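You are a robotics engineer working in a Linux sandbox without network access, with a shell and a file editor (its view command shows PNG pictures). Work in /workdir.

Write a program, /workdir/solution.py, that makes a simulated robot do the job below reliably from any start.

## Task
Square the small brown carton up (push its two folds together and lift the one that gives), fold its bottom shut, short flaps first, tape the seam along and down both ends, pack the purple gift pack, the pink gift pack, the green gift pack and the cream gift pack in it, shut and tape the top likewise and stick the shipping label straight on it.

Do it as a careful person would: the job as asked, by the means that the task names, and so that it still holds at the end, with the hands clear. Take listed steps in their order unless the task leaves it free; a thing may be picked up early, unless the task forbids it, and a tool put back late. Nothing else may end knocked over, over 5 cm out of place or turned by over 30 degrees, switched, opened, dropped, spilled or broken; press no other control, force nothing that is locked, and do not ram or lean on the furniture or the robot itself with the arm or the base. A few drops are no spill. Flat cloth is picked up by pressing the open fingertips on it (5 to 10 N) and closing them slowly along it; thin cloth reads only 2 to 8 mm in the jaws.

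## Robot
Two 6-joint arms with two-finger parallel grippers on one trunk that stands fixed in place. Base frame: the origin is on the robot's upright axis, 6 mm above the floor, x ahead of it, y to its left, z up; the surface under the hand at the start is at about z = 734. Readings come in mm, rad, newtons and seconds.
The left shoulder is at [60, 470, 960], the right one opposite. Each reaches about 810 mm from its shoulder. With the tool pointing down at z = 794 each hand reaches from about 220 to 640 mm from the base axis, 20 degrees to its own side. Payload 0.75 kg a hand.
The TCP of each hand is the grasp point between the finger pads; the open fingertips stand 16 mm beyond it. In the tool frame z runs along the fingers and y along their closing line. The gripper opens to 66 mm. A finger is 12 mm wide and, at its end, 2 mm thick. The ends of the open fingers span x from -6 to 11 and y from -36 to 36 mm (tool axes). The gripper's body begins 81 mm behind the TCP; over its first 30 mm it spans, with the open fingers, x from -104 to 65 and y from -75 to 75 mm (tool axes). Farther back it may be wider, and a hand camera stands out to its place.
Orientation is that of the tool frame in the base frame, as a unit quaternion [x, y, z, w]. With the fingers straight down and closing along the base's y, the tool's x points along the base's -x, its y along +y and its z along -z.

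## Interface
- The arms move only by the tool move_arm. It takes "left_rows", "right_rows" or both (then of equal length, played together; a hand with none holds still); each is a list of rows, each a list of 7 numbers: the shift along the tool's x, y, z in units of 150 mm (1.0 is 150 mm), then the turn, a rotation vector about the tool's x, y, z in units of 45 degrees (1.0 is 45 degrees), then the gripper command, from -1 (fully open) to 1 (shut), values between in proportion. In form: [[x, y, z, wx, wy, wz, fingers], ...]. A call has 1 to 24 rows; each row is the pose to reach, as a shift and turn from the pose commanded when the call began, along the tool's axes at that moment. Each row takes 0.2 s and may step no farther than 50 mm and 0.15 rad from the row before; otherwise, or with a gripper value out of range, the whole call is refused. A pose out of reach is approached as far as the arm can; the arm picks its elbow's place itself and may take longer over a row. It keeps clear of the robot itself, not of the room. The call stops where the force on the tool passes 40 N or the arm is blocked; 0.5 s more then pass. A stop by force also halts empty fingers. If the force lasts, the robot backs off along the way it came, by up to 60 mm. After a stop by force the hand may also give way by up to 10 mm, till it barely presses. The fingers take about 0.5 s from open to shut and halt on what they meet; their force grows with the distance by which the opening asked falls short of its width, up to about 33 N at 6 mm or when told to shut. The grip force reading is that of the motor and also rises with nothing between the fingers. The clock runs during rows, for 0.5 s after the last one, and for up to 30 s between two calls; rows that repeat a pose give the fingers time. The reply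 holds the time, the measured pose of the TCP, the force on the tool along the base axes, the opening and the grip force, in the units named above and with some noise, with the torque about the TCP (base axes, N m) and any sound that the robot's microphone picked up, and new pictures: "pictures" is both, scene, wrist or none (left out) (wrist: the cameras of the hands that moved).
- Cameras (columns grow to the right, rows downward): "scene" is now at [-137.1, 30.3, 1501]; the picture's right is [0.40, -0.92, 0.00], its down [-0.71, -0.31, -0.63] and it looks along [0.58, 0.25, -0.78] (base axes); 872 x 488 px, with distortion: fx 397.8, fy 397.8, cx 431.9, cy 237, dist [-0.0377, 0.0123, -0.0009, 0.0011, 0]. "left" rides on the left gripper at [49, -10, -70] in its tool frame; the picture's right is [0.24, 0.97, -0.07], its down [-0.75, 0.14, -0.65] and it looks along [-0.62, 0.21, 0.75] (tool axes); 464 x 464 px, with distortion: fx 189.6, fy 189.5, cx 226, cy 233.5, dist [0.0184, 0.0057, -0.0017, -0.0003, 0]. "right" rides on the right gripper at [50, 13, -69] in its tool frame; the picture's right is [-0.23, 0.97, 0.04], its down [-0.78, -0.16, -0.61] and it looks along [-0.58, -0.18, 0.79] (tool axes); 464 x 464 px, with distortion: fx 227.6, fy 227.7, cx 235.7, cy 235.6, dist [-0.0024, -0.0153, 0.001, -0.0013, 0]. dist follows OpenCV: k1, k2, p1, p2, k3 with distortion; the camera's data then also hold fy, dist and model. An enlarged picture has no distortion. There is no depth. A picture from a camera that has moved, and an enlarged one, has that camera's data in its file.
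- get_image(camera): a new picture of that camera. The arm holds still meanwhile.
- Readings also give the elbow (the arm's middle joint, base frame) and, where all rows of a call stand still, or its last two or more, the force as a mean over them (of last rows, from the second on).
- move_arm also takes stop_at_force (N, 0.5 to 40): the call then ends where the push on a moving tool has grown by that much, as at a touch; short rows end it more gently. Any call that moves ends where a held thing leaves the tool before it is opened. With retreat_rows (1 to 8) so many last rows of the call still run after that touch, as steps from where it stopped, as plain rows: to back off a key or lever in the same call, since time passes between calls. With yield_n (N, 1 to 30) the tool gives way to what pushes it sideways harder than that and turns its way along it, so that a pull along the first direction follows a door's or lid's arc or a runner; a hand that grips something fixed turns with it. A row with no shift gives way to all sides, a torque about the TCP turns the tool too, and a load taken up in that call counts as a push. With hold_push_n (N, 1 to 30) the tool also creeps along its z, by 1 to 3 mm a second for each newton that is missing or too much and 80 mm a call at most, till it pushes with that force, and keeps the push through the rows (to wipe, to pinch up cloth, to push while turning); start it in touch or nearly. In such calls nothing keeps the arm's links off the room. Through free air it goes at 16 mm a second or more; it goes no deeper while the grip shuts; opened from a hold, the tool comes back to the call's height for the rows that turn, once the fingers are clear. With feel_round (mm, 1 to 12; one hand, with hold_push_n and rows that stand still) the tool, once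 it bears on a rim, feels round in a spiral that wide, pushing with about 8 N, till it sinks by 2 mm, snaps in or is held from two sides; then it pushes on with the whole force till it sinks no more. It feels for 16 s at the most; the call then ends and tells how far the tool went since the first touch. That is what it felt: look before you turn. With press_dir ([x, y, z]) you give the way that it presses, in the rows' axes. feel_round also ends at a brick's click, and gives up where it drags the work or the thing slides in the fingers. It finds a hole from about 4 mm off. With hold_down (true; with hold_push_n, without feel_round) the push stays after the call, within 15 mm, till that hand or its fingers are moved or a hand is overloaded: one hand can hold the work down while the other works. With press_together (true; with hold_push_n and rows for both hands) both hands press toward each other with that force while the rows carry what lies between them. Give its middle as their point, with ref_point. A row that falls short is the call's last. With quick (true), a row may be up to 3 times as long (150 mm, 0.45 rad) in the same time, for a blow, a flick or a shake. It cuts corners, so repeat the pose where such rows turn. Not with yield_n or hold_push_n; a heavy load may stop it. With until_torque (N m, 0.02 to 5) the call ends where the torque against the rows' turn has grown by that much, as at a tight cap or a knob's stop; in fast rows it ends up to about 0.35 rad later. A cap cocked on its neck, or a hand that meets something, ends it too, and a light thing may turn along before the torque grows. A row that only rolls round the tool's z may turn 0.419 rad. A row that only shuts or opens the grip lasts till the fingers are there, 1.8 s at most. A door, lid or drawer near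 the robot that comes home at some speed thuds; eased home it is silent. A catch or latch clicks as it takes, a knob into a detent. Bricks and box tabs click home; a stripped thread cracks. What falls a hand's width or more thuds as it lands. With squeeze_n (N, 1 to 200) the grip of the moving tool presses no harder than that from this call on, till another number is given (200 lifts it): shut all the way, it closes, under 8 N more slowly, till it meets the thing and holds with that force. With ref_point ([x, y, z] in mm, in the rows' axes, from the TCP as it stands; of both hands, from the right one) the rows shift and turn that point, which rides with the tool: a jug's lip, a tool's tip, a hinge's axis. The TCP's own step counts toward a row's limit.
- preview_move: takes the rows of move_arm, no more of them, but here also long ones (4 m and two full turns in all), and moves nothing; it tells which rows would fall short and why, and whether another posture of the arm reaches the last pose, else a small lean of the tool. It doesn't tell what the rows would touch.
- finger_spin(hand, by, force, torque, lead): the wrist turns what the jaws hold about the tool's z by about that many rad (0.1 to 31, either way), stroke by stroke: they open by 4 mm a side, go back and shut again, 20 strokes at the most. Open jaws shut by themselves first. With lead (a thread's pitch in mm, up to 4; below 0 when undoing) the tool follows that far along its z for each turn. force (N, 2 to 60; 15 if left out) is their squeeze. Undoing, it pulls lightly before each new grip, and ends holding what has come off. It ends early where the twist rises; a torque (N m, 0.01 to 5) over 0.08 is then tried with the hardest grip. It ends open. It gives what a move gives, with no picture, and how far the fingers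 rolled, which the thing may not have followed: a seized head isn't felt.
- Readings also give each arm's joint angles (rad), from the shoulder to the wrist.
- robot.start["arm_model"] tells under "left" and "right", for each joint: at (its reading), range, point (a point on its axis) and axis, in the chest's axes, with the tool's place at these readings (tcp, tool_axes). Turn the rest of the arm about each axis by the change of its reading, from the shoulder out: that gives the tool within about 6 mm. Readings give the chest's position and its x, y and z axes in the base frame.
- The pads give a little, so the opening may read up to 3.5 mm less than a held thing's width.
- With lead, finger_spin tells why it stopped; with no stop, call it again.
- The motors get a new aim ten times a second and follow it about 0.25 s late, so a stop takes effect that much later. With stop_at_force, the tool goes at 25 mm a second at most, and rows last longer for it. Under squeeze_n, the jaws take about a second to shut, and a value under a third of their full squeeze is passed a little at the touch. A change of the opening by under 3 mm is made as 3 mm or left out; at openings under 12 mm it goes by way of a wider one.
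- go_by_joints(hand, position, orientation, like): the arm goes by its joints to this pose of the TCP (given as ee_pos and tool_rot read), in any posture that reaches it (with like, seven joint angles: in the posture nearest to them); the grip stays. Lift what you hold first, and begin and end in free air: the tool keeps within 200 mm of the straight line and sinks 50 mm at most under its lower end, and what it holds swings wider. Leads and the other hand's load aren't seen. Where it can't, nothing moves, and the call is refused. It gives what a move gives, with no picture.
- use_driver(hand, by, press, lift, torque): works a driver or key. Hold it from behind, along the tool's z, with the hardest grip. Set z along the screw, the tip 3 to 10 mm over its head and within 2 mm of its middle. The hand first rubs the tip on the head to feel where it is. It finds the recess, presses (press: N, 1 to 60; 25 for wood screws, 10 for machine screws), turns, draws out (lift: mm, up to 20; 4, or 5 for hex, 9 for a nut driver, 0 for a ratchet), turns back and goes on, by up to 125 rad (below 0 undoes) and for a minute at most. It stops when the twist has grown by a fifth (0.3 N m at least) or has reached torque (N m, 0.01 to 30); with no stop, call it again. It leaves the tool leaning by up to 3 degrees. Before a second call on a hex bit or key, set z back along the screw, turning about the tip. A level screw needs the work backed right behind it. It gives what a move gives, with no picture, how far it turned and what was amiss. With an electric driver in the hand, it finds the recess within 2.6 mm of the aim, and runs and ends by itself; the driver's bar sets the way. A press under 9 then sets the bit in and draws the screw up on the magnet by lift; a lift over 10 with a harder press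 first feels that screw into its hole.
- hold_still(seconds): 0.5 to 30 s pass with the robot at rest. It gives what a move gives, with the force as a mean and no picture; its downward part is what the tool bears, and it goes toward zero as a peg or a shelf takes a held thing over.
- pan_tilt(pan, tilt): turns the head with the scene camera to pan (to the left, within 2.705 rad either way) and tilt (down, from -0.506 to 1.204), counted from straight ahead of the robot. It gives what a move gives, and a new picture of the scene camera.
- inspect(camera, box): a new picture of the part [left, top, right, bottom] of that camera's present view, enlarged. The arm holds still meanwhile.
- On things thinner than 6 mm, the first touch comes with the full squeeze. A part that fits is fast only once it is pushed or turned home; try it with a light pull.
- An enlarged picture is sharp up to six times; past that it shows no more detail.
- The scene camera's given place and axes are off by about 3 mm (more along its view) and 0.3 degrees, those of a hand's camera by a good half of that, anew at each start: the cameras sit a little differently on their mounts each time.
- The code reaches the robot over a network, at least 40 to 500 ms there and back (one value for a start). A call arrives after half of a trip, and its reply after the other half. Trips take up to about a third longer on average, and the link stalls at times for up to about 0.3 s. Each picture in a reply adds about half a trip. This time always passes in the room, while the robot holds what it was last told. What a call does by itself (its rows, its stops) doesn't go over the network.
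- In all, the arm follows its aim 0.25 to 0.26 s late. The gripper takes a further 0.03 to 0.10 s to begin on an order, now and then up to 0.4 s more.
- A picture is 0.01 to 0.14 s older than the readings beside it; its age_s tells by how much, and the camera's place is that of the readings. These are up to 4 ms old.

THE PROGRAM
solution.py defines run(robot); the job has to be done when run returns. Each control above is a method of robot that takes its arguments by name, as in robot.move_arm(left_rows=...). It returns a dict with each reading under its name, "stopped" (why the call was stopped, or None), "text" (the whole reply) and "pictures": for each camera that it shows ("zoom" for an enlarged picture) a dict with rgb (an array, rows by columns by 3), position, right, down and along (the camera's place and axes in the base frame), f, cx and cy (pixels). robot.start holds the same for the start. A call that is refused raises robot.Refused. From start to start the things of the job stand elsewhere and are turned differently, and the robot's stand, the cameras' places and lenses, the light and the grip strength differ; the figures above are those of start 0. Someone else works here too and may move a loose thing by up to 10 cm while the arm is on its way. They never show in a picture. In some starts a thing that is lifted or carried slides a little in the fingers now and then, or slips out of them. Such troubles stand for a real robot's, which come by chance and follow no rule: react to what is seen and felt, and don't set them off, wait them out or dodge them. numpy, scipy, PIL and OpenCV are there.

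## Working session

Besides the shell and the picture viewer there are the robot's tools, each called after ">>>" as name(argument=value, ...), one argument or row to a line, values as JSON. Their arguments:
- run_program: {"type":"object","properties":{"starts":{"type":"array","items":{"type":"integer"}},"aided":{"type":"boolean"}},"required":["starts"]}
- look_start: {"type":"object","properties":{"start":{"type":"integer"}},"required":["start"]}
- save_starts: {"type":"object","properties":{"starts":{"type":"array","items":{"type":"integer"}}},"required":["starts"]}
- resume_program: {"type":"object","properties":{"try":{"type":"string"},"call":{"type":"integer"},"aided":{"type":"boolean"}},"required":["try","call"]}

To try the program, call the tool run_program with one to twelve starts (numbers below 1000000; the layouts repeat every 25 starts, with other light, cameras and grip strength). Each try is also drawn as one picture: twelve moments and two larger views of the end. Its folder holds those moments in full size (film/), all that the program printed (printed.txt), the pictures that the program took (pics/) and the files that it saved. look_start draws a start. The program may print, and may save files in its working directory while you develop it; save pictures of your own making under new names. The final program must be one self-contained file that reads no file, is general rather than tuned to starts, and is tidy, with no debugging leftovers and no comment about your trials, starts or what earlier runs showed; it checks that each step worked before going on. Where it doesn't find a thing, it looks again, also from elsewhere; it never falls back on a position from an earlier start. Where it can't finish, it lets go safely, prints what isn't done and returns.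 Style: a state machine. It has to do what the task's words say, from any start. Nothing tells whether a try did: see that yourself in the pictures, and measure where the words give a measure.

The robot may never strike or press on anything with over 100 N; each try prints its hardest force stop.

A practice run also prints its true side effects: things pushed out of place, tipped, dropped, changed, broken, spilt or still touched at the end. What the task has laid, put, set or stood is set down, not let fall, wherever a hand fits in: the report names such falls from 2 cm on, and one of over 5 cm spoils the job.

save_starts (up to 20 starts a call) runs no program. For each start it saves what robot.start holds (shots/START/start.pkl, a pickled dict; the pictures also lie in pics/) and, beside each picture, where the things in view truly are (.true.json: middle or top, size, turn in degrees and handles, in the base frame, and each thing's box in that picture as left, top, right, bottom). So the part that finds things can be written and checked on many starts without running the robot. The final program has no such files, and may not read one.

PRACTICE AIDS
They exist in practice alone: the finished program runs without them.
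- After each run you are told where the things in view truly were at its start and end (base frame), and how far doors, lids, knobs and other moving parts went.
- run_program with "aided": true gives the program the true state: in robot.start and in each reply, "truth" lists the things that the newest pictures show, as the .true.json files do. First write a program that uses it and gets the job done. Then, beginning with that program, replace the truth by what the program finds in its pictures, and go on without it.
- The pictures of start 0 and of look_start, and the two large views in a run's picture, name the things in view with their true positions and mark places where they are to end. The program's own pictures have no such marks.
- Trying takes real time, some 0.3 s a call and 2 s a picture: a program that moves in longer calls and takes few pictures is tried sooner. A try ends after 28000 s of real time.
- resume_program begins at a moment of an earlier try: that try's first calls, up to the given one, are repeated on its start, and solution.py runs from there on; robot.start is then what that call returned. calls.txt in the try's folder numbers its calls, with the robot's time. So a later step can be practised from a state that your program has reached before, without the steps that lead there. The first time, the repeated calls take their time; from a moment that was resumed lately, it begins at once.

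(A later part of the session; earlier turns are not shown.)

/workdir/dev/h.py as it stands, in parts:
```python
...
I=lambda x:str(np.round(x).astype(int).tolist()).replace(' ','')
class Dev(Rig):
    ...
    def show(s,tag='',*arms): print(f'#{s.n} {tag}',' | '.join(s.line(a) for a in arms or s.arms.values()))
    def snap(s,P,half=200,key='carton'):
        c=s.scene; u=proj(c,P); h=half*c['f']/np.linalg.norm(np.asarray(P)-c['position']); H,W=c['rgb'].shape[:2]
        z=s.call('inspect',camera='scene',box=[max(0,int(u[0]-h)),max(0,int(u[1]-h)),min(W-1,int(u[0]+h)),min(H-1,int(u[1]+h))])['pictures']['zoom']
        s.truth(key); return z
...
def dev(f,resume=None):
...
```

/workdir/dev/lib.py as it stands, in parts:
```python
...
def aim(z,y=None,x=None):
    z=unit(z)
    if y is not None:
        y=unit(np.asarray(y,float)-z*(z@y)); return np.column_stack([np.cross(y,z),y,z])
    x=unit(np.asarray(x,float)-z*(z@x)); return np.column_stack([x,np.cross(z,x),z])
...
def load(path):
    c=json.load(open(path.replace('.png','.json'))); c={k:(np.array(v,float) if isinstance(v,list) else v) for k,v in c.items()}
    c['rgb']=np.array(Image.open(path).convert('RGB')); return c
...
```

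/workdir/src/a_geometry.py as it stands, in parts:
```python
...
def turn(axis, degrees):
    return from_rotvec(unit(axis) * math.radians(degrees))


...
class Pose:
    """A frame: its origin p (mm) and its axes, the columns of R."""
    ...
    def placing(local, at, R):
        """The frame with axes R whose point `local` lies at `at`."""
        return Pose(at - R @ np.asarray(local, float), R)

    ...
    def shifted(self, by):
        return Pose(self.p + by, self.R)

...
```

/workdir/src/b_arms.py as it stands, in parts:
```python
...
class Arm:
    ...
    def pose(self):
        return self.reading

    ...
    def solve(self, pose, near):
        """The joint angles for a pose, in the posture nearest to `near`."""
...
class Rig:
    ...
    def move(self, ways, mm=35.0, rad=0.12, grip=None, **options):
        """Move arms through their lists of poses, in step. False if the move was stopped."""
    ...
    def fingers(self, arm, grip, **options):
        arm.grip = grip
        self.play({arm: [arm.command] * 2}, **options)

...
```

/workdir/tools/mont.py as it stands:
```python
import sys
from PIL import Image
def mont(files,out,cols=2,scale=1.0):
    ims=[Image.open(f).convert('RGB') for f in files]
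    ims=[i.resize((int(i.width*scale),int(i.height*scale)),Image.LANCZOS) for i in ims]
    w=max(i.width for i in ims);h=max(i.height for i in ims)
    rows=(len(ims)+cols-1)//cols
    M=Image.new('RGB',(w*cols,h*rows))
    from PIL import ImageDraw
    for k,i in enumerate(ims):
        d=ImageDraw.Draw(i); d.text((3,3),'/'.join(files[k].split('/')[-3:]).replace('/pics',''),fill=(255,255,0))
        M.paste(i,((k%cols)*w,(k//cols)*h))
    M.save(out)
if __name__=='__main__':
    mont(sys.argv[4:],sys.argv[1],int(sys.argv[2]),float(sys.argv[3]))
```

```bash
cd /workdir && ls && cat src/a_geometry.py && cat src/b_arms.py
```

```text
dev
pics
runs
shots
solution.py
src
start0
tools
v
import math
import re

import cv2
import numpy as np
from scipy import ndimage
from scipy.optimize import least_squares
from scipy.spatial.transform import Rotation

X, Y, Z = np.eye(3)
OPEN, SHUT = -1.0, 1.0


# ---------------------------------------------------------------- geometry

def vec(*values):
    return np.array(values, float)


def unit(v):
    v = np.asarray(v, float)
    return v / np.linalg.norm(v, axis=-1, keepdims=True)


def cos(degrees):
    return math.cos(math.radians(degrees))


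def sin(degrees):
    return math.sin(math.radians(degrees))


def heading(v):
    return math.degrees(math.atan2(v[1], v[0]))


def wrapped(angle, period=360.0):
    return (angle + period / 2) % period - period / 2


def turn(axis, degrees):
    return from_rotvec(unit(axis) * math.radians(degrees))


def from_rotvec(v):
    return cv2.Rodrigues(np.asarray(v, float))[0]


def rotvec(matrix):
    return Rotation.from_matrix(matrix).as_rotvec()


def aim(z, x=None, y=None):
    """Axes with the given z, and with x or y as near as can be to the given one."""
    z = unit(z)
    if x is None:
        x = np.cross(y, z)
    x = unit(x - z * (z @ x))
    return np.column_stack([x, np.cross(z, x), z])


class Pose:
    """A frame: its origin p (mm) and its axes, the columns of R."""

    def __init__(self, p=(0, 0, 0), R=None):
        self.p = np.array(p, float)
        self.R = np.eye(3) if R is None else np.array(R, float)

    @staticmethod
    def placing(local, at, R):
        """The frame with axes R whose point `local` lies at `at`."""
        return Pose(at - R @ np.asarray(local, float), R)

    def __matmul__(self, other):
        if isinstance(other, Pose):
            return Pose(self.p + self.R @ other.p, self.R @ other.R)
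        return np.asarray(other, float) @ self.R.T + self.p

    def inverse(self):
        return Pose(-self.R.T @ self.p, self.R.T)

    def shifted(self, by):
        return Pose(self.p + by, self.R)

    def turned(self, axis, degrees, about=None):
        about = self.p if about is None else about
        R = turn(axis, degrees)
        return Pose(about + R @ (self.p - about), R @ self.R)

    def toward(self, other, part):
        return Pose(self.p + part * (other.p - self.p),
                    self.R @ from_rotvec(part * rotvec(self.R.T @ other.R)))

    def gap(self, other):
        """Distance (mm) and angle (rad) to another frame."""
        return np.linalg.norm(other.p - self.p), np.linalg.norm(rotvec(self.R.T @ other.R))


# ---------------------------------------------------------------- arms

class Trouble(Exception):
    """A step did not work."""


class Arm:
    """One arm: its kinematics, its commanded pose and the lag of its joints."""

    UPPER, FORE, HAND, CROOK = 305.8, 300.0, 199.7, 0.1959
    LOW = vec(-3.05, -1.81, 0.22, -3.05, -1.83, -3.05)
    HIGH = vec(3.05, 1.22, 3.10, 3.05, 2.19, 3.05)
    LAG = vec(0.004, 0.019, 0.009, 0.005, 0.007, 0.007)
    SAG = vec(0.0, 0.006, 0.002, 0.0, 0.0, 0.0)

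    def __init__(self, side, reply):
        self.side = side
        sign = -1.0 if side == "left" else 1.0
        self.signs = vec(sign, 1, 1, sign, 1, sign)
        self.shoulder = vec(60, -470 * sign, 960)
        self.lead_up, self.lead_down = self.LAG - self.SAG, -self.LAG - self.SAG
        self.grip = OPEN
        self.read(reply)
        self.command = self.reading

    def read(self, reply):
        quaternion = reply[self.side + "_tool_rot"]
        self.reading = Pose(reply[self.side + "_ee_pos"], Rotation.from_quat(quaternion).as_matrix())
        self.joints = np.delete(reply[self.side + "_joint angles"], 2)
        self.force = np.array(reply[self.side + "_force"])
        self.width = reply[self.side + "_width"]

    @property
    def pose(self):
        return self.reading

    def forward(self, joints):
        q = joints * self.signs
        waist = from_rotvec(Z * q[0])
        upper = waist @ from_rotvec(Y * (q[1] + self.CROOK))
        fore = waist @ from_rotvec(Y * (q[1] + q[2]))
        R = fore @ from_rotvec(Z * q[3]) @ from_rotvec(Y * q[4]) @ from_rotvec(Z * q[5])
        return Pose(self.shoulder + self.UPPER * upper[:, 2] + self.FORE * fore[:, 2] + self.HAND * R[:, 2], R)

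    def solve(self, pose, near):
        """The joint angles for a pose, in the posture nearest to `near`."""
        w = pose.p - self.HAND * pose.R[:, 2] - self.shoulder
        a, b = self.UPPER, self.FORE
        bend = math.acos(np.clip((w @ w - a * a - b * b) / (2 * a * b), -1, 1))
        lean = math.atan2(math.hypot(w[0], w[1]), w[2]) - math.atan2(b * math.sin(bend), a + b * math.cos(bend))
        base = [math.atan2(w[1], w[0]), lean - self.CROOK, bend + self.CROOK]
        M = (from_rotvec(Z * base[0]) @ from_rotvec(Y * (lean + bend))).T @ pose.R
        wrist = vec(math.atan2(M[1, 2], M[0, 2]), math.acos(np.clip(M[2, 2], -1, 1)), math.atan2(M[2, 1], -M[2, 0]))
        flipped = vec(wrist[0] + math.pi, -wrist[1], wrist[2] + math.pi)
        both = [near + wrapped(np.r_[base, q] * self.signs - near, 2 * math.pi) for q in (wrist, flipped)]
        return min(both, key=lambda q: np.abs(q - near).sum())

    def within(self, joints, margin=0.03):
        return bool(np.all(joints > self.LOW + margin) and np.all(joints < self.HIGH - margin))

    def commands(self, poses):
        """Poses to command so that the lagging joints pass through the given ones."""
        q = self.solve(self.reading, self.joints)
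        lead = self.solve(self.command, q) - q
        out = []
        for pose in poses:
            step = self.solve(pose, q) - q
            q = q + step
            full = np.where(step > 0, self.lead_up, self.lead_down)
            span = np.where((full - lead) * step > 0, 0.004, 0.05)
            lead = lead + (full - lead) * (1 - np.exp(-np.abs(step) / span))
            out.append(self.forward(q + lead))
        return out

    def rows(self, commands, grips):
        back = self.command.inverse()
        steps = [back @ pose for pose in commands]
        return [[*(s.p / 150).tolist(), *(rotvec(s.R) / (math.pi / 4)).tolist(), float(g)]
                for s, g in zip(steps, grips)]

    def halted(self, why, commands):
        """Work out what is commanded after a stop."""
        row = re.search(r"in row (\d+)", why)
        if row and "row's line" in why:
            k = min(int(row.group(1)), len(commands) - 1)
            along = commands[k].p - commands[k - 1].p
            part = (self.reading.p - commands[k].p) @ along / max(along @ along, 1e-6)
            self.command = commands[k].shifted(part * along)


class Rig:
    """The robot's controls, in terms of poses in the base frame."""

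    def __init__(self, robot):
        self.robot = robot
        self.left, self.right = Arm("left", robot.start), Arm("right", robot.start)
        self.arms = {"left": self.left, "right": self.right}
        self.scene = robot.start["pictures"].get("scene")

    def call(self, name, **arguments):
        reply = getattr(self.robot, name)(**arguments)
        if "left_ee_pos" in reply:
            self.left.read(reply)
            self.right.read(reply)
        self.scene = reply.get("pictures", {}).get("scene", self.scene)
        return reply

    def move(self, ways, mm=35.0, rad=0.12, grip=None, **options):
        """Move arms through their lists of poses, in step. False if the move was stopped."""
        ways = {arm: [arm.pose] + (way if isinstance(way, list) else [way]) for arm, way in ways.items()}
        tracks = {arm: [] for arm in ways}
        for leg in range(len(next(iter(ways.values()))) - 1):
            gaps = np.array([way[leg].gap(way[leg + 1]) for way in ways.values()])
            count = max(1, math.ceil((gaps / (mm, rad)).max()))
            for arm, way in ways.items():
                tracks[arm] += [way[leg].toward(way[leg + 1], (k + 1) / count) for k in range(count)]
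        if grip is not None:
            for arm in ways:
                arm.grip = grip
        return self.play({arm: arm.commands(track) for arm, track in tracks.items()}, **options)

    def play(self, commands, **options):
        """Send commanded poses as rows, split so that no row and no call is too long."""
        last = {arm: arm.command for arm in commands}
        rows = []
        for poses in zip(*commands.values()):
            poses = dict(zip(commands, poses))
            count = math.ceil((np.array([last[a].gap(poses[a]) for a in poses]) / (49.0, 0.147)).max()) or 1
            rows += [{a: last[a].toward(poses[a], (k + 1) / count) for a in poses} for k in range(count)]
            last = poses
        for first in range(0, len(rows), 24):
            part = rows[first:first + 24]
            before = {arm: arm.command for arm in commands}
            arguments = {}
            for arm in commands:
                arguments[arm.side + "_rows"] = arm.rows([row[arm] for row in part], [arm.grip] * len(part))
                arm.command = part[-1][arm]
            stopped = self.call("move_arm", **arguments, **options)["stopped"]
            if stopped:
                for arm in self.arms.values():
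                    arm.command = arm.reading
                for arm in commands:
                    arm.halted(stopped, [before[arm]] + [row[arm] for row in part])
                return False
        return True

    def settle(self, goals, within=1.5, tries=3):
        """Correct what is left between the arms and their goals."""
        for _ in range(tries):
            off = {arm: goal for arm, goal in goals.items() if arm.pose.gap(goal)[0] > within}
            if off:
                self.move(off)

    def fingers(self, arm, grip, **options):
        arm.grip = grip
        self.play({arm: [arm.command] * 2}, **options)

    def swing(self, arm, pose, like=None):
        """Go by the joints, through free air."""
        arguments = {} if like is None else {"like": np.insert(like, 2, 0.0).tolist()}
        reply = self.call("go_by_joints", hand=arm.side, position=pose.p.tolist(),
                          orientation=Rotation.from_matrix(pose.R).as_quat().tolist(), **arguments)
        arm.command = arm.reading if reply["stopped"] else pose

    def touch(self, arm, by, force=10.0):
        """Go slowly until the tool meets something firm. True if it did."""
        return not self.move({arm: arm.pose.shifted(by)}, mm=3.0, stop_at_force=force)
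```

```bash
cd /workdir && cat dev/h.py && cat dev/lib.py | head -80 && cat solution.py && cat tools/o.sh tools/v.sh && ls runs
```

```text
"""development harness: loads src/*.py into one namespace and adds logging and resuming"""
import sys,os,glob,pickle,json
from PIL import Image
for _f in sorted(glob.glob('/workdir/src/*.py')): exec(compile(open(_f).read(),_f,'exec'))
from lib import proj,ray,hit,load
np.set_printoptions(precision=1,suppress=True,linewidth=200)
I=lambda x:str(np.round(x).astype(int).tolist()).replace(' ','')
class Dev(Rig):
    def __init__(s,robot,resume=None):
        sys.stdout=open('out.txt','w',buffering=1); os.makedirs('my',exist_ok=True); s.full=open('full.txt','w',buffering=1)
        s.n=0; s.T={}; s.new=[]; s.m={}; s.log={}; s.robot=robot
        if resume:
            s.log=pickle.load(open(glob.glob(f'/workdir/runs/{resume[0]}*/log.pkl')[0],'rb')); s.n=resume[1]
            s.log={k:v for k,v in s.log.items() if k<=s.n}; s.__dict__.update(pickle.loads(s.log[s.n]))
        else: Rig.__init__(s,robot)
        for t in robot.start.get('truth') or []: s.T[t['name']]=t
    def save(s):
        d={k:v for k,v in s.__dict__.items() if k not in('robot','log','full','n')}
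        d['scene']={k:(v if k!='rgb' else np.broadcast_to(np.uint8(0),v.shape)[:,:,:0]) for k,v in s.scene.items()}
        s.log[s.n]=pickle.dumps(d)
    def end(s): s.save(); pickle.dump(s.log,open('log.pkl','wb'))
    def line(s,a):
        return f"{a.side[0]} p{I(a.pose.p)} e{I(a.reading.p-a.command.p)} F{I(a.force)} w{a.width} q{I(np.degrees(a.joints))}"
    def call(s,name,**k):
        s.save(); r=Rig.call(s,name,**k); s.n+=1
        for n,c in r.get('pictures',{}).items():
            Image.fromarray(c['rgb']).save(f'my/{s.n:03d}_{n}.png',compress_level=1)
            json.dump({**{a:(b.tolist() if hasattr(b,'tolist') else b) for a,b in c.items() if a!='rgb'},'arms':{a.side:dict(p=a.reading.p.tolist(),R=a.reading.R.tolist(),q=a.joints.tolist(),w=a.width) for a in s.arms.values()},'truth':{t['name']:t for t in r.get('truth') or []}},open(f'my/{s.n:03d}_{n}.json','w'))
        if r.get('pictures'): s.new=r.get('truth') or []
        for t in s.new: s.T[t['name']]=t
        print(f"#{s.n} t={r.get('time_s')} {name}",*[s.line(a) for a in s.arms.values() if a.side+'_rows' in k or k.get('hand')==a.side],file=s.full)
        if name not in('inspect','get_image'):
            ex=[l[:200] for l in r['text'].split('\n') if not l.startswith(('time_s','left_','right_','chest','head pan','left joints allow','right joints allow','stops so far'))]
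            if ex:
                print('   !!',ex,file=s.full)
                if not('stop_at_force' in k and len(ex)==1): print(f'#{s.n}   !!',ex)
        return r
    def show(s,tag='',*arms): print(f'#{s.n} {tag}',' | '.join(s.line(a) for a in arms or s.arms.values()))
    def snap(s,P,half=200,key='carton'):
        c=s.scene; u=proj(c,P); h=half*c['f']/np.linalg.norm(np.asarray(P)-c['position']); H,W=c['rgb'].shape[:2]
        z=s.call('inspect',camera='scene',box=[max(0,int(u[0]-h)),max(0,int(u[1]-h)),min(W-1,int(u[0]+h)),min(H-1,int(u[1]+h))])['pictures']['zoom']
        s.truth(key); return z
    def pic(s,camera): return s.call('get_image',camera=camera)['pictures'][camera]
    def truth(s,key='carton'):
        o=[]
        for t in s.new:
            if any(k in t['name'] for k in key.split('|')) and 'leaflet' not in t['name']:
                n=t['name'].replace('small brown carton','').strip()
                if 'now' in t: o.append(f"{''.join(w[0] for w in n.split())}={t['now']:.0f}")
                elif n!='inside': o.insert(0,f"[{n} {I(t.get('centre',t.get('top')))} yaw {t.get('yaw')} tilt {t.get('tilt')}]")
        if o: print(f'#{s.n} TRUTH',' '.join(sorted(o)))
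def dev(f,resume=None):
    def run(robot):
        s=Dev(robot,resume)
        try: f(s)
        except Exception:
            import traceback; print(traceback.format_exc()[-1500:])
        s.end()
    return run
import math, os, sys, pickle, json
import numpy as np, cv2
from PIL import Image
from scipy.spatial.transform import Rotation as Rot
np.set_printoptions(precision=1,suppress=True,linewidth=200)
X,Y,Z=np.eye(3)
def V(*a): return np.array(a,float)
def unit(v): v=np.asarray(v,float); return v/np.linalg.norm(v)
def turn(axis,deg): return Rot.from_rotvec(unit(axis)*math.radians(deg)).as_matrix()
def aim(z,y=None,x=None):
    z=unit(z)
    if y is not None:
        y=unit(np.asarray(y,float)-z*(z@y)); return np.column_stack([np.cross(y,z),y,z])
    x=unit(np.asarray(x,float)-z*(z@x)); return np.column_stack([x,np.cross(z,x),z])
def rv(R): return Rot.from_matrix(R).as_rotvec()
def proj(c,P):
    d=np.asarray(P,float)-c['position']; w=d@c['along']; x=d@c['right']/w; y=d@c['down']/w
    k=c.get('dist',[0]*5); r2=x*x+y*y; g=1+k[0]*r2+k[1]*r2*r2+k[4]*r2**3
    xd=x*g+2*k[2]*x*y+k[3]*(r2+2*x*x); yd=y*g+k[2]*(r2+2*y*y)+2*k[3]*x*y
    return np.stack([c['cx']+c['f']*xd,c['cy']+c.get('fy',c['f'])*yd],-1)
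def ray(c,uv):
    uv=np.asarray(uv,float); K=np.array([[c['f'],0,c['cx']],[0,c.get('fy',c['f']),c['cy']],[0,0,1]])
    n=cv2.undistortPoints(uv.reshape(-1,1,2),K,np.asarray(c.get('dist',[0]*5),float)).reshape(uv.shape)
    return n[...,:1]*np.asarray(c['right'])+n[...,1:]*np.asarray(c['down'])+np.asarray(c['along'])
def hit(c,uv,z):
    d=ray(c,uv); p=np.asarray(c['position']); return p+d*((z-p[2])/d[...,2:])
def load(path):
    c=json.load(open(path.replace('.png','.json'))); c={k:(np.array(v,float) if isinstance(v,list) else v) for k,v in c.items()}
    c['rgb']=np.array(Image.open(path).convert('RGB')); return c
SH={'left':V(60,470,960),'right':V(60,-470,960)}
def ik(hand,p,R):
    """right-handed joint angles: both wrist postures"""
    w=p-200*R[:,2]-SH[hand]; q1=math.atan2(w[1],w[0]); r=math.hypot(w[0],w[1]); d=np.linalg.norm(w)
    a,b=305.9,300.
    if d>a+b: return []
    e=math.acos((d*d-a*a-b*b)/(2*a*b)); q2=math.atan2(r,w[2])-math.atan2(b*math.sin(e),a+b*math.cos(e))-0.1974; q3=e+0.1974
    F=Rot.from_euler('ZY',[q1,q2+q3]).as_matrix(); M=F.T@R
    q5=math.acos(np.clip(M[2,2],-1,1)); q4=math.atan2(M[1,2],M[0,2]); q6=math.atan2(M[2,1],-M[2,0])
    wr=lambda x:(x+math.pi)%(2*math.pi)-math.pi
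    s=-1 if hand=='left' else 1
    return [V(s*q1,q2,0,q3,s*q4,q5,s*q6),V(s*q1,q2,0,q3,s*wr(q4+math.pi),-q5,s*wr(q6+math.pi))]
class Rig:
    def __init__(s,robot,resume=None):
        s.robot=robot; s.r=robot.start; s.n=0; s.log={}; sys.stdout=open('out.txt','w',buffering=1); os.makedirs('my',exist_ok=True)
        s.cmd={h:s.pose(h) for h in('left','right')}; s.g={'left':-1.,'right':-1.}
        s.cam=robot.start['pictures'].get('scene'); s.T={}; s.m={}
        if resume:
            s.log=pickle.load(open(f'/workdir/runs/{resume[0]}/log.pkl','rb')); s.n=resume[1]
            s.log={k:v for k,v in s.log.items() if k<=s.n}
            s.cmd,s.g,s.cam,s.T,s.m=pickle.loads(s.log[s.n])
        for t in robot.start.get('truth') or []: s.T[t['name']]=t
    def pose(s,h): return np.array(s.r[h+'_ee_pos']),Rot.from_quat(s.r[h+'_tool_rot']).as_matrix()
    def call(s,name,**k):
        r=getattr(s.robot,name)(**k); s.n+=1
        if 'left_ee_pos' in r: s.r=r
        if 'scene' in r.get('pictures',{}): s.cam=r['pictures']['scene']
        for n,c in r.get('pictures',{}).items():
            Image.fromarray(c['rgb']).save(f'my/{s.n:03d}_{n}.png'); json.dump({a:(b.tolist() if hasattr(b,'tolist') else b) for a,b in c.items() if a!='rgb'},open(f'my/{s.n:03d}_{n}.json','w'))
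        s.new=r.get('truth') or []
        for t in s.new: s.T[t['name']]=t
        s.save(); return r
    def save(s):
        s.log[s.n]=pickle.dumps((s.cmd,s.g,{k:v for k,v in s.cam.items() if k!='rgb'},s.T,s.m)); pickle.dump(s.log,open('log.pkl','wb'))
    def show(s,tag='',hands=('left','right')):
        for h in hands:
            p,R=s.pose(h); c,C=s.cmd[h]
            I=lambda x:str(np.round(x).astype(int).tolist()).replace(' ','')
            print(f"#{s.n} {tag} {h[0]} p{I(p)} e{I(p-c)} a{I(np.degrees(rv(R@C.T)))} F{I(s.r[h+'_force'])} w{s.r[h+'_width']} q{I(np.degrees(np.delete(s.r[h+'_joint angles'],2)))}")
        ex=[l[:230] for l in s.r['text'].split('\n') if not l.startswith(('time_s','left_','right_','chest','head pan','left joints allow','right joints allow','stops so far'))]
        if ex: print('   !!',ex)
    def jump(s,h,p,R,like=None):
        k={} if like is None else {'like':[float(x) for x in like]}
        s.cmd[h]=(np.array(p,float),R)
        s.call('go_by_joints',hand=h,position=[float(x) for x in p],orientation=Rot.from_matrix(R).as_quat().tolist(),**k); s.show('jump',[h])
    def steps(s,h,way,mm,rad):
        p0,R0=s.cmd[h]; g0=s.g[h]; out=[]
        for w in way:
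            p,R,g=(list(w)+[None,None])[:3]
            p=p0 if p is None else np.asarray(p,float); R=R0 if R is None else R; g=g0 if g is None else g
            n=max(1,math.ceil(max(np.linalg.norm(p-p0)/mm,np.linalg.norm(rv(R0.T@R))/rad)-1e-9))
import sys; sys.path.insert(0,'/workdir/dev')
from h import *
def f(s):
    L,R=s.left,s.right
    s.call('pan_tilt',pan=-0.2,tilt=0.9)
    for be,a,c,flip in ((15,-33,-20,1),(20,-30,-8,1),(30,-30,-20,1),(20,-30,2,1)):
        t=s.T['red tape gun']; G=Pose(t['centre'],turn(Z,t['yaw']))
        H=Pose.placing((0,0,16),vec(a,-20,c),aim(-Z*cos(be)+X*sin(be),y=Y*flip))
        g=G@H
        s.move({R:[g.shifted(Z*100),g.shifted(Z*50),g]},mm=20); s.fingers(R,SHUT); s.show(str((be,a,c)),R); print(g.p)
        s.move({R:g.shifted(Z*130)},mm=15); s.call('hold_still',seconds=5); s.show('',R); print(s.call('hold_still',seconds=.5)['right_wrist_torque']);s.snap(G.p+Z*100,130,'gun')
        s.move({R:g},mm=15); s.fingers(R,OPEN); s.move({R:g.shifted(Z*100)}); s.snap(G.p,150,'gun')
run=dev(f)
#!/bin/bash
cd /workdir; R=${R:-$(ls -d runs/*_start* | tail -1)}
if [ "$1" = q ]; then cat $R/out.txt; else sed 's/ q\[[^]]*\]//g' $R/out.txt; fi | sed 's/ [a-z][bt]f=-\?0\b//g'
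#!/bin/bash
# v.sh cols scale [glob...]  montage of the newest run's own pictures
cd /workdir; R=${R:-$(ls -d runs/*_start* | tail -1)}; c=$1; sc=$2; shift; shift
if [ $# = 0 ]; then f=$(ls $R/my/*.png); else f=""; for a in "$@"; do f="$f $(ls $R/my/$a*.png)"; done; fi
rm -f v/a.png; python3 tools/mont.py v/a.png $c $sc $f
002_start0
003_start0
004_start0
005_start1
006_start1
006_start2
007_start1
008_start1
009_start1
010_start1
011_start1
012_start1
013_start1
014_start1
```

View /workdir/start0/pics/000_scene.png

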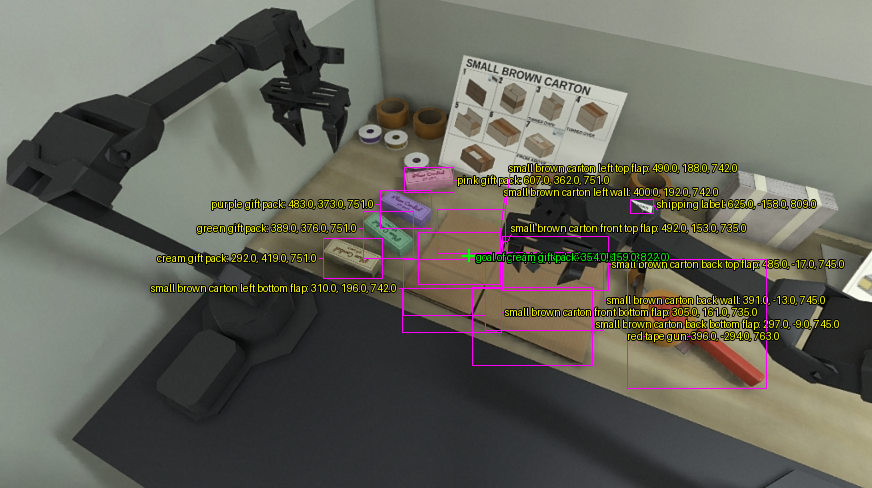

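```bash
cd /workdir && ls runs/012_start1 runs/012_start1/my && cat runs/012_start1/out.txt | cut -c1-220 && ls runs/012_start1/*.py 2>/dev/null; python3 -c "
import json
t=json.load(open('shots/1/pics/000_scene.true.json')) if False else None
import glob
print(glob.glob('shots/1/*/*'))
"
```

```text
runs/012_start1:
calls.txt
film
film.png
full.txt
log.pkl
my
out.txt
pics
printed.txt
solution.py

runs/012_start1/my:
001_scene.json
001_scene.png
011_zoom.json
011_zoom.png
013_zoom.json
013_zoom.png
015_zoom.json
015_zoom.png
017_zoom.json
017_zoom.png
020_zoom.json
020_zoom.png
022_zoom.json
022_zoom.png
024_zoom.json
024_zoom.png
026_zoom.json
026_zoom.png
731.3157926915768 737.1101130808404
#5 push l p[402,197,750] e[2,9,4] F[-4,8,4] w65.9 q[30,35,106,32,35,86] | r p[345,-194,768] e[7,3,8] F[-5,-8,4] w65.9 q[38,25,121,31,24,20]
#10  l p[405,193,749] e[7,19,2] F[-7,21,10] w65.9 q[31,36,105,30,36,88] | r p[342,-195,772] e[2,-12,-5] F[-6,-24,0] w66.2 q[39,25,119,25,28,26]
#11 TRUTH [ [378,61,738] yaw -99.0 tilt 0] bbf=0 btf=0 bw=177 fbf=-0 ftf=0 lbf=0 ltf=0 lw=3 rbf=-0
#12  l p[405,193,749] e[4,6,2] F[4,5,8] w65.9 q[31,36,105,32,36,87] | r p[344,-176,843] e[3,-4,-10] F[0,-8,-4] w65.9 q[41,16,114,18,39,37]
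#13 TRUTH [ [378,60,738] yaw -99.0 tilt 0] bbf=0 btf=0 bw=152 fbf=-0 ftf=0 lbf=0 ltf=0 lw=28 rbf=-0
#14  l p[412,201,760] e[11,-1,15] F[0,0,18] w65.9 q[20,38,109,68,46,45] | r p[370,-34,937] e[8,3,19] F[-5,-8,7] w65.9 q[52,26,78,10,59,57]
#15 TRUTH [ [387,69,746] yaw -100.0 tilt 4] bbf=0 btf=0 bw=91 lbf=0 ltf=0 lw=89 rbf=-0 rtf=-0 rw=89
#16 hold l p[412,201,760] e[11,-1,15] F[1,-1,6] w65.9 q[20,38,109,68,46,45] | r p[371,-29,938] e[9,9,1] F[-1,-2,5] w65.9 q[52,27,78,10,58,57]
#17 TRUTH [ [387,68,747] yaw -100.0 tilt 4] bbf=0 btf=0 bw=89 lbf=0 ltf=0 lw=91 rbf=-0 rtf=-0 rw=91
#19 Ltop l p[392,95,929] e[8,0,22] F[2,-1,2] w65.9 q[46,25,80,6,66,126] | r p[371,-29,938] e[9,8,1] F[0,-1,0] w65.9 q[52,27,78,10,58,57]
#20 TRUTH [ [396,130,737] yaw -99.0 tilt 0] bbf=0 btf=0 bw=151 lbf=0 ltf=0 lw=29 rbf=-0 rtf=-0 rw=29
#22 TRUTH [ [396,130,737] yaw -99.0 tilt 0] bbf=0 btf=0 bw=151 lbf=0 ltf=0 lw=29 rbf=-0 rtf=-0 rw=29
#23 150 l p[438,382,945] e[2,-2,24] F[0,1,1] w65.9 q[8,8,103,12,67,85] | r p[360,-125,966] e[6,5,-11] F[5,6,1] w65.9 q[44,9,100,14,53,46]
#24 TRUTH [ [396,130,737] yaw -99.0 tilt 0] bbf=0 btf=0 bw=151 lbf=0 ltf=0 lw=29 rbf=-0 rtf=-0 rw=29
#26 TRUTH [ [396,130,737] yaw -99.0 tilt 0] bbf=0 btf=0 bw=151 lbf=0 ltf=0 lw=29 rbf=-0 rtf=-0 rw=29
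runs/012_start1/solution.py
['shots/1/pics/000_scene.png', 'shots/1/pics/000_left.json', 'shots/1/pics/000_left.png', 'shots/1/pics/000_scene.json', 'shots/1/pics/000_scene.true.json', 'shots/1/pics/000_right.true.json', 'shots/1/pics/000_right.png', 'shots/1/pics/000_left.true.json', 'shots/1/pics/000_right.json']
```

```bash
cd /workdir && cat runs/012_start1/solution.py && cat shots/1/pics/000_scene.true.json | python3 -c "
import json,sys
for t in json.load(sys.stdin): print(t)
" | cut -c1-260; R=runs/012_start1 tools/v.sh 3 0.5 011 013 015 017 020 026
```

```text
import sys; sys.path.insert(0,'/workdir/dev')
from h import *
def f(s):
    L,R=s.left,s.right
    s.call('pan_tilt',pan=0,tilt=0.9)
    c=vec(378,60,736); u=turn(Z,81.2)@X; v=np.cross(u,Z)
    A=c+120*u; B=c-120*u; C=B-170*u
    def PL(p,t): return Pose.placing((-6,0,16),p,aim(-Z*cos(t)-u*sin(t),x=-u))
    def PR(p,t): return Pose.placing((0,-34,16),p,aim(-Z*cos(t)+u*sin(t),y=u))
    pl=A+u*36; pr=C-u*22
    s.move({L:[PL(pl+Z*120,20),PL(pl+Z*15,20)],R:[PR(pr+Z*120,17),PR(pr+Z*15,17)]})
    s.touch(L,-Z*30); s.touch(R,-Z*30)
    zl=(L.pose@(-6,0,16))[2]; zr=(R.pose@(0,-34,16))[2]; print(zl,zr)
    pl[2]=zl+1.5; pr[2]=zr+1.5
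    s.move({L:[PL(pl,20),PL(pl-u*24,20)],R:[PR(pr,17),PR(pr+u*22,17)]},mm=5); s.show('push')
    for k in range(9):
        s.play({L:[L.command.shifted(-u*3)],R:[R.command.shifted(u*3+Z*(8 if k<2 else 0))]})
        if (L.force-R.force)@u>44: break
    s.show(); s.snap(B)
    l0,r0=L.command,R.command; tl=L.pose@(0,0,16); tr=R.pose@(0,-34,16)
    def at(th):
        k=min(1,th/30)
        return (l0.shifted(u*14*k), r0.shifted(170*(u*(1-cos(th))+Z*(sin(th)-sin(3)))-u*12*k))
    w=[at(t) for t in (5,8,11,15,20,25,30)]
    s.play({L:[a for a,b in w],R:[b for a,b in w]}); s.show(); s.snap(B+Z*60)
    c=vec(*s.T['small brown carton']['centre'][:2],736); B=c-120*u; A=c+120*u
    pl=L.pose@(-6,0,16); pl[2]=zl+3
    ths=(40,50,60,70,80,88)
    s.move({L:[PL(pl,20+(th-30)*.4) for th in ths],R:[PR(B+170*(-u*cos(th)+Z*sin(th))-Z*10-u*2,17) for th in ths]},mm=15); s.show(); s.snap(B+Z*60)
    s.touch(R,-Z*20); s.show('hold'); s.snap(c+Z*60)
    top=c+u*40+Z*174
    s.move({L:[L.pose.shifted(u*20+Z*10),L.pose.shifted(u*40+Z*200),PL(top+Z*20,10)]}); s.touch(L,-Z*40); s.show('Ltop'); s.snap(c+Z*60)
    s.move({R:R.pose.shifted(-u*100+Z*30)}); s.snap(c+Z*60)
    th0=s.T['small brown carton left wall']['now']
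    o=L.pose@(-6,0,16)-170*(-u*cos(th0)+Z*sin(th0))
    arc=lambda t,r=170:PL(o+r*(-u*cos(t)+Z*sin(t)),10)
    s.m['o']=o
    s.move({L:[arc(t,166) for t in range(95,151,5)]}); s.show('150'); s.snap(c+Z*60)
    s.move({L:[arc(t,172) for t in range(145,105,-5)]+[arc(110,220)]}); s.snap(c+Z*60)
run=dev(f)
time_s
things
```

View /workdir/v/a.png

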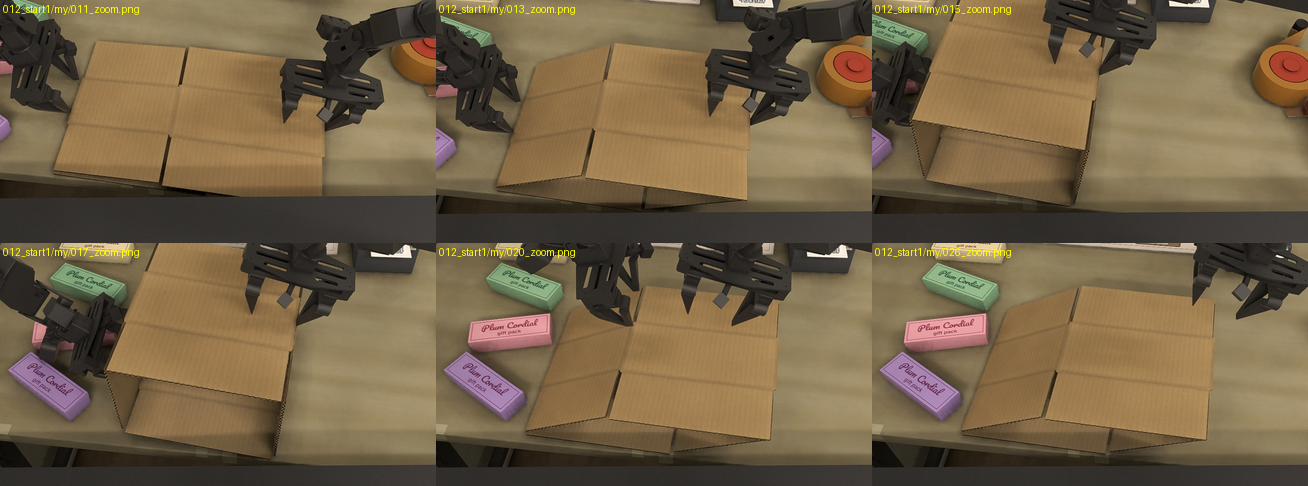

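```bash
cd /workdir && cat > solution.py <<'E'
import sys; sys.path.insert(0,'/workdir/dev')
from h import *
def f(s):
    L,R=s.left,s.right
    c=vec(396,130,737); u=turn(Z,81)@X; v=np.cross(u,Z); th=29
    D=c+120*u+170*(-u*cos(th)+Z*sin(th))
    Hg=D-46*u-v*50.5
    s.move({R:R.pose.shifted(vec(0,-200,100))})
    Rt=aim(v*cos(50)-Z*sin(50),x=-u)
    def edge(ph): return Hg+86*(-v*cos(ph)+Z*sin(ph))
    P=lambda ph,off:Pose.placing((0,off,-10),edge(ph),Rt)
    sg=np.sign(Rt[2,1]); print(sg,I(np.degrees(L.solve(P(0,0),L.joints))))
    p0=P(0,-10*sg)
    s.move({L:[p0.shifted(Z*120),p0.shifted(-Rt[:,2]*50),p0]},mm=25); s.show('',L); s.snap(c+Z*60)
    s.move({L:[P(a,-33*sg) for a in (0,10,20,30,40,50)]}); s.show('',L); s.snap(c+Z*60)
    for k in range(1,5): s.move({L:P(50,-33*sg*(1-k/4))},grip=-1+k/2)
    s.fingers(L,SHUT); s.show('',L); s.snap(c+Z*60)
    p=L.pose
    for dz,dx,t in ((50,20,55),(100,50,70),(150,100,90),(200,120,90)):
        s.move({L:Pose(p.p+Z*dz+v*dx,aim(v*cos(t)-Z*sin(t),x=-u))},mm=15); s.show('',L); s.snap(c+Z*140,230)
run=dev(f,('012',26))
E
```

```text
(no output)
```

>>> resume_program(
  try="012_start1",
  call=26,
  aided=true,
)

```text
start 1: the program ran to its end; ended at 71 s after 19 calls; force stops 0; side effects: none; picture: runs/015_start1/film.png
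truly, at the start (base frame, mm): small brown carton middle [378.0, 60.0, 737.0], turned -99.0 degrees; purple gift pack middle [364.0, 347.0, 752.0], turned -127.0 degrees; small brown carton inside top [334.0, 67.0, 824.0], turned -99.0 degrees; pink gift pack middle [479.0, 327.0, 752.0], turned -82.0 degrees; green gift pack middle [597.0, 325.0, 752.0], turned -115.0 degrees; cream gift pack middle [710.0, 328.0, 752.0], turned -96.0 degrees; shipping label middle [672.0, -265.0, 811.0], turned -93.0 degrees; small brown carton back wall middle [352.0, -108.0, 747.0], turned to 178.0 degrees (shut 90.0, open 0.0); small brown carton back bottom flap middle [260.0, -94.0, 747.0], turned to 0.0 degrees (shut 90.0, open 0.0); small brown carton back top flap middle [445.0, -122.0, 747.0], turned to 0.0 degrees (shut 90.0, open 0.0); small brown carton left wall middle [383.0, 95.0, 744.0], turned to 2.0 degrees (shut 90.0, open 0.0); small brown carton front bottom flap middle [285.0, 74.0, 737.0], turned to 0.0 degrees (shut 90.0, open 0.0); small brown carton front top flap middle [471.0, 46.0, 737.0], turned to 0.0 degrees (shut 90.0, open 0.0); small brown carton left bottom flap middle [294.0, 108.0, 744.0], turned to 0.0 degrees (shut 90.0, open 0.0); small brown carton left top flap middle [472.0, 81.0, 744.0], turned to 0.0 degrees (shut 90.0, open 0.0); red tape gun middle [443.0, -438.0, 765.0], turned 4.0 degrees
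truly, at the end (base frame, mm): small brown carton middle [396.0, 130.0, 737.0], turned -99.0 degrees; purple gift pack middle [364.0, 348.0, 752.0], turned -126.0 degrees; small brown carton inside top [352.0, 137.0, 824.0], turned -99.0 degrees; pink gift pack middle [479.0, 327.0, 752.0], turned -82.0 degrees; green gift pack middle [597.0, 325.0, 752.0], turned -115.0 degrees; cream gift pack middle [710.0, 328.0, 752.0], turned -96.0 degrees; shipping label middle [672.0, -265.0, 811.0], turned -93.0 degrees; red tape gun middle [443.0, -438.0, 765.0], turned 4.0 degrees; small brown carton right wall middle [366.0, -63.0, 779.0], turned to 29.4 degrees (shut 90.0, open 0.0); small brown carton right top flap middle [455.0, -76.0, 779.0], turned to -0.0 degrees (shut 90.0, open 0.0); small brown carton back wall middle [373.0, -16.0, 825.0], turned to 150.6 degrees (shut 90.0, open 0.0); small brown carton back top flap middle [466.0, -30.0, 824.0], turned to 0.1 degrees (shut 90.0, open 0.0); small brown carton right bottom flap middle [277.0, -49.0, 779.0], turned to -0.0 degrees (shut 90.0, open 0.0); small brown carton back bottom flap middle [280.0, -2.0, 824.0], turned to 0.1 degrees (shut 90.0, open 0.0); small brown carton left wall middle [403.0, 176.0, 783.0], turned to 29.4 degrees (shut 90.0, open 0.0); small brown carton left top flap middle [492.0, 163.0, 783.0], turned to 0.0 degrees (shut 90.0, open 0.0)
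truly, parts that move: small brown carton back wall turns from 90 (shut) to 0 (open) degrees: 178 at the start, 88.9 to 178 on the way, 150.6 at the end; small brown carton back bottom flap turns from 90 (shut) to 0 (open) degrees: 0 at the start, 0 to 0.1 on the way, 0.1 at the end; small brown carton back top flap turns from 90 (shut) to 0 (open) degrees: 0 at the start, 0 to 0.1 on the way, 0.1 at the end; small brown carton left wall turns from 90 (shut) to 0 (open) degrees: 2 at the start, 2 to 91.1 on the way, 29.4 at the end; small brown carton front bottom flap turns from 90 (shut) to 0 (open) degrees: 0 at the start, 0 to 0 on the way, -0 at the end; small brown carton front top flap turns from 90 (shut) to 0 (open) degrees: 0 at the start, 0 to 0 on the way, -0 at the end; small brown carton left bottom flap turns from 90 (shut) to 0 (open) degrees: 0 at the start, 0 to 0 on the way, 0 at the end; small brown carton left top flap turns from 90 (shut) to 0 (open) degrees: 0 at the start, 0 to 0 on the way, 0 at the end
```

```bash
cd /workdir && tools/o.sh q; tools/v.sh 4 0.42
```

```text
-1.0 [80,28,114,-63,43,210]
#28   !! ['left hand out of reach, approached as far as the arm can: row 12 (row 12: joint 6 at its end (1 is at the shoulder); short by 18.0 mm and 0.035 rad)']
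#28  l p[291,106,968] e[26,33,152] F[-1,5,-1] w65.9 q[72,6,109,-42,54,175]
#29 TRUTH [ [396,130,737] yaw -99.0 tilt 0] bw=151 lw=29 rw=29
#30  l p[340,98,1065] e[26,32,151] F[-3,5,-3] w65.9 q[66,5,91,-35,64,158]
#31 TRUTH [ [396,130,737] yaw -99.0 tilt 0] bw=151 lw=29 rw=29
#36  l p[308,99,1024] e[28,27,156] F[0,-1,2] w0.0 q[70,5,99,-37,62,164]
#37 TRUTH [ [396,130,737] yaw -99.0 tilt 0] bw=151 lw=29 rw=29
#38  l p[366,112,1134] e[32,29,150] F[-4,6,-5] w0.0 q[60,16,59,-26,94,133]
#39 TRUTH [ [396,130,737] yaw -99.0 tilt 0] bw=151 lw=29 rw=29
#40   !! ['left hand out of reach, approached as far as the arm can: row 2 (row 2: the arm is stretched; short by 7.0 mm and 0.017 rad)']
#40  l p[401,87,1200] e[17,40,65] F[2,-3,1] w0.0 q[56,33,16,-22,109,127]
#41 TRUTH [ [396,130,737] yaw -99.0 tilt 0] bw=151 lw=29 rw=29
#42   !! ['left hand out of reach, approached as far as the arm can: row 1 (row 1: the arm is stretched; short by 31.0 mm and 0.105 rad)']
#42  l p[398,92,1208] e[21,-25,73] F[-2,3,-1] w0.0 q[56,33,15,-22,110,127]
#43 TRUTH [ [396,130,737] yaw -99.0 tilt 0] bw=151 lw=29 rw=29
#44  l p[398,109,1208] e[18,-26,66] F[-3,3,-5] w0.0 q[55,28,22,-21,109,127]
#45 TRUTH [ [396,130,737] yaw -99.0 tilt 0] bw=151 lw=29 rw=29
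```

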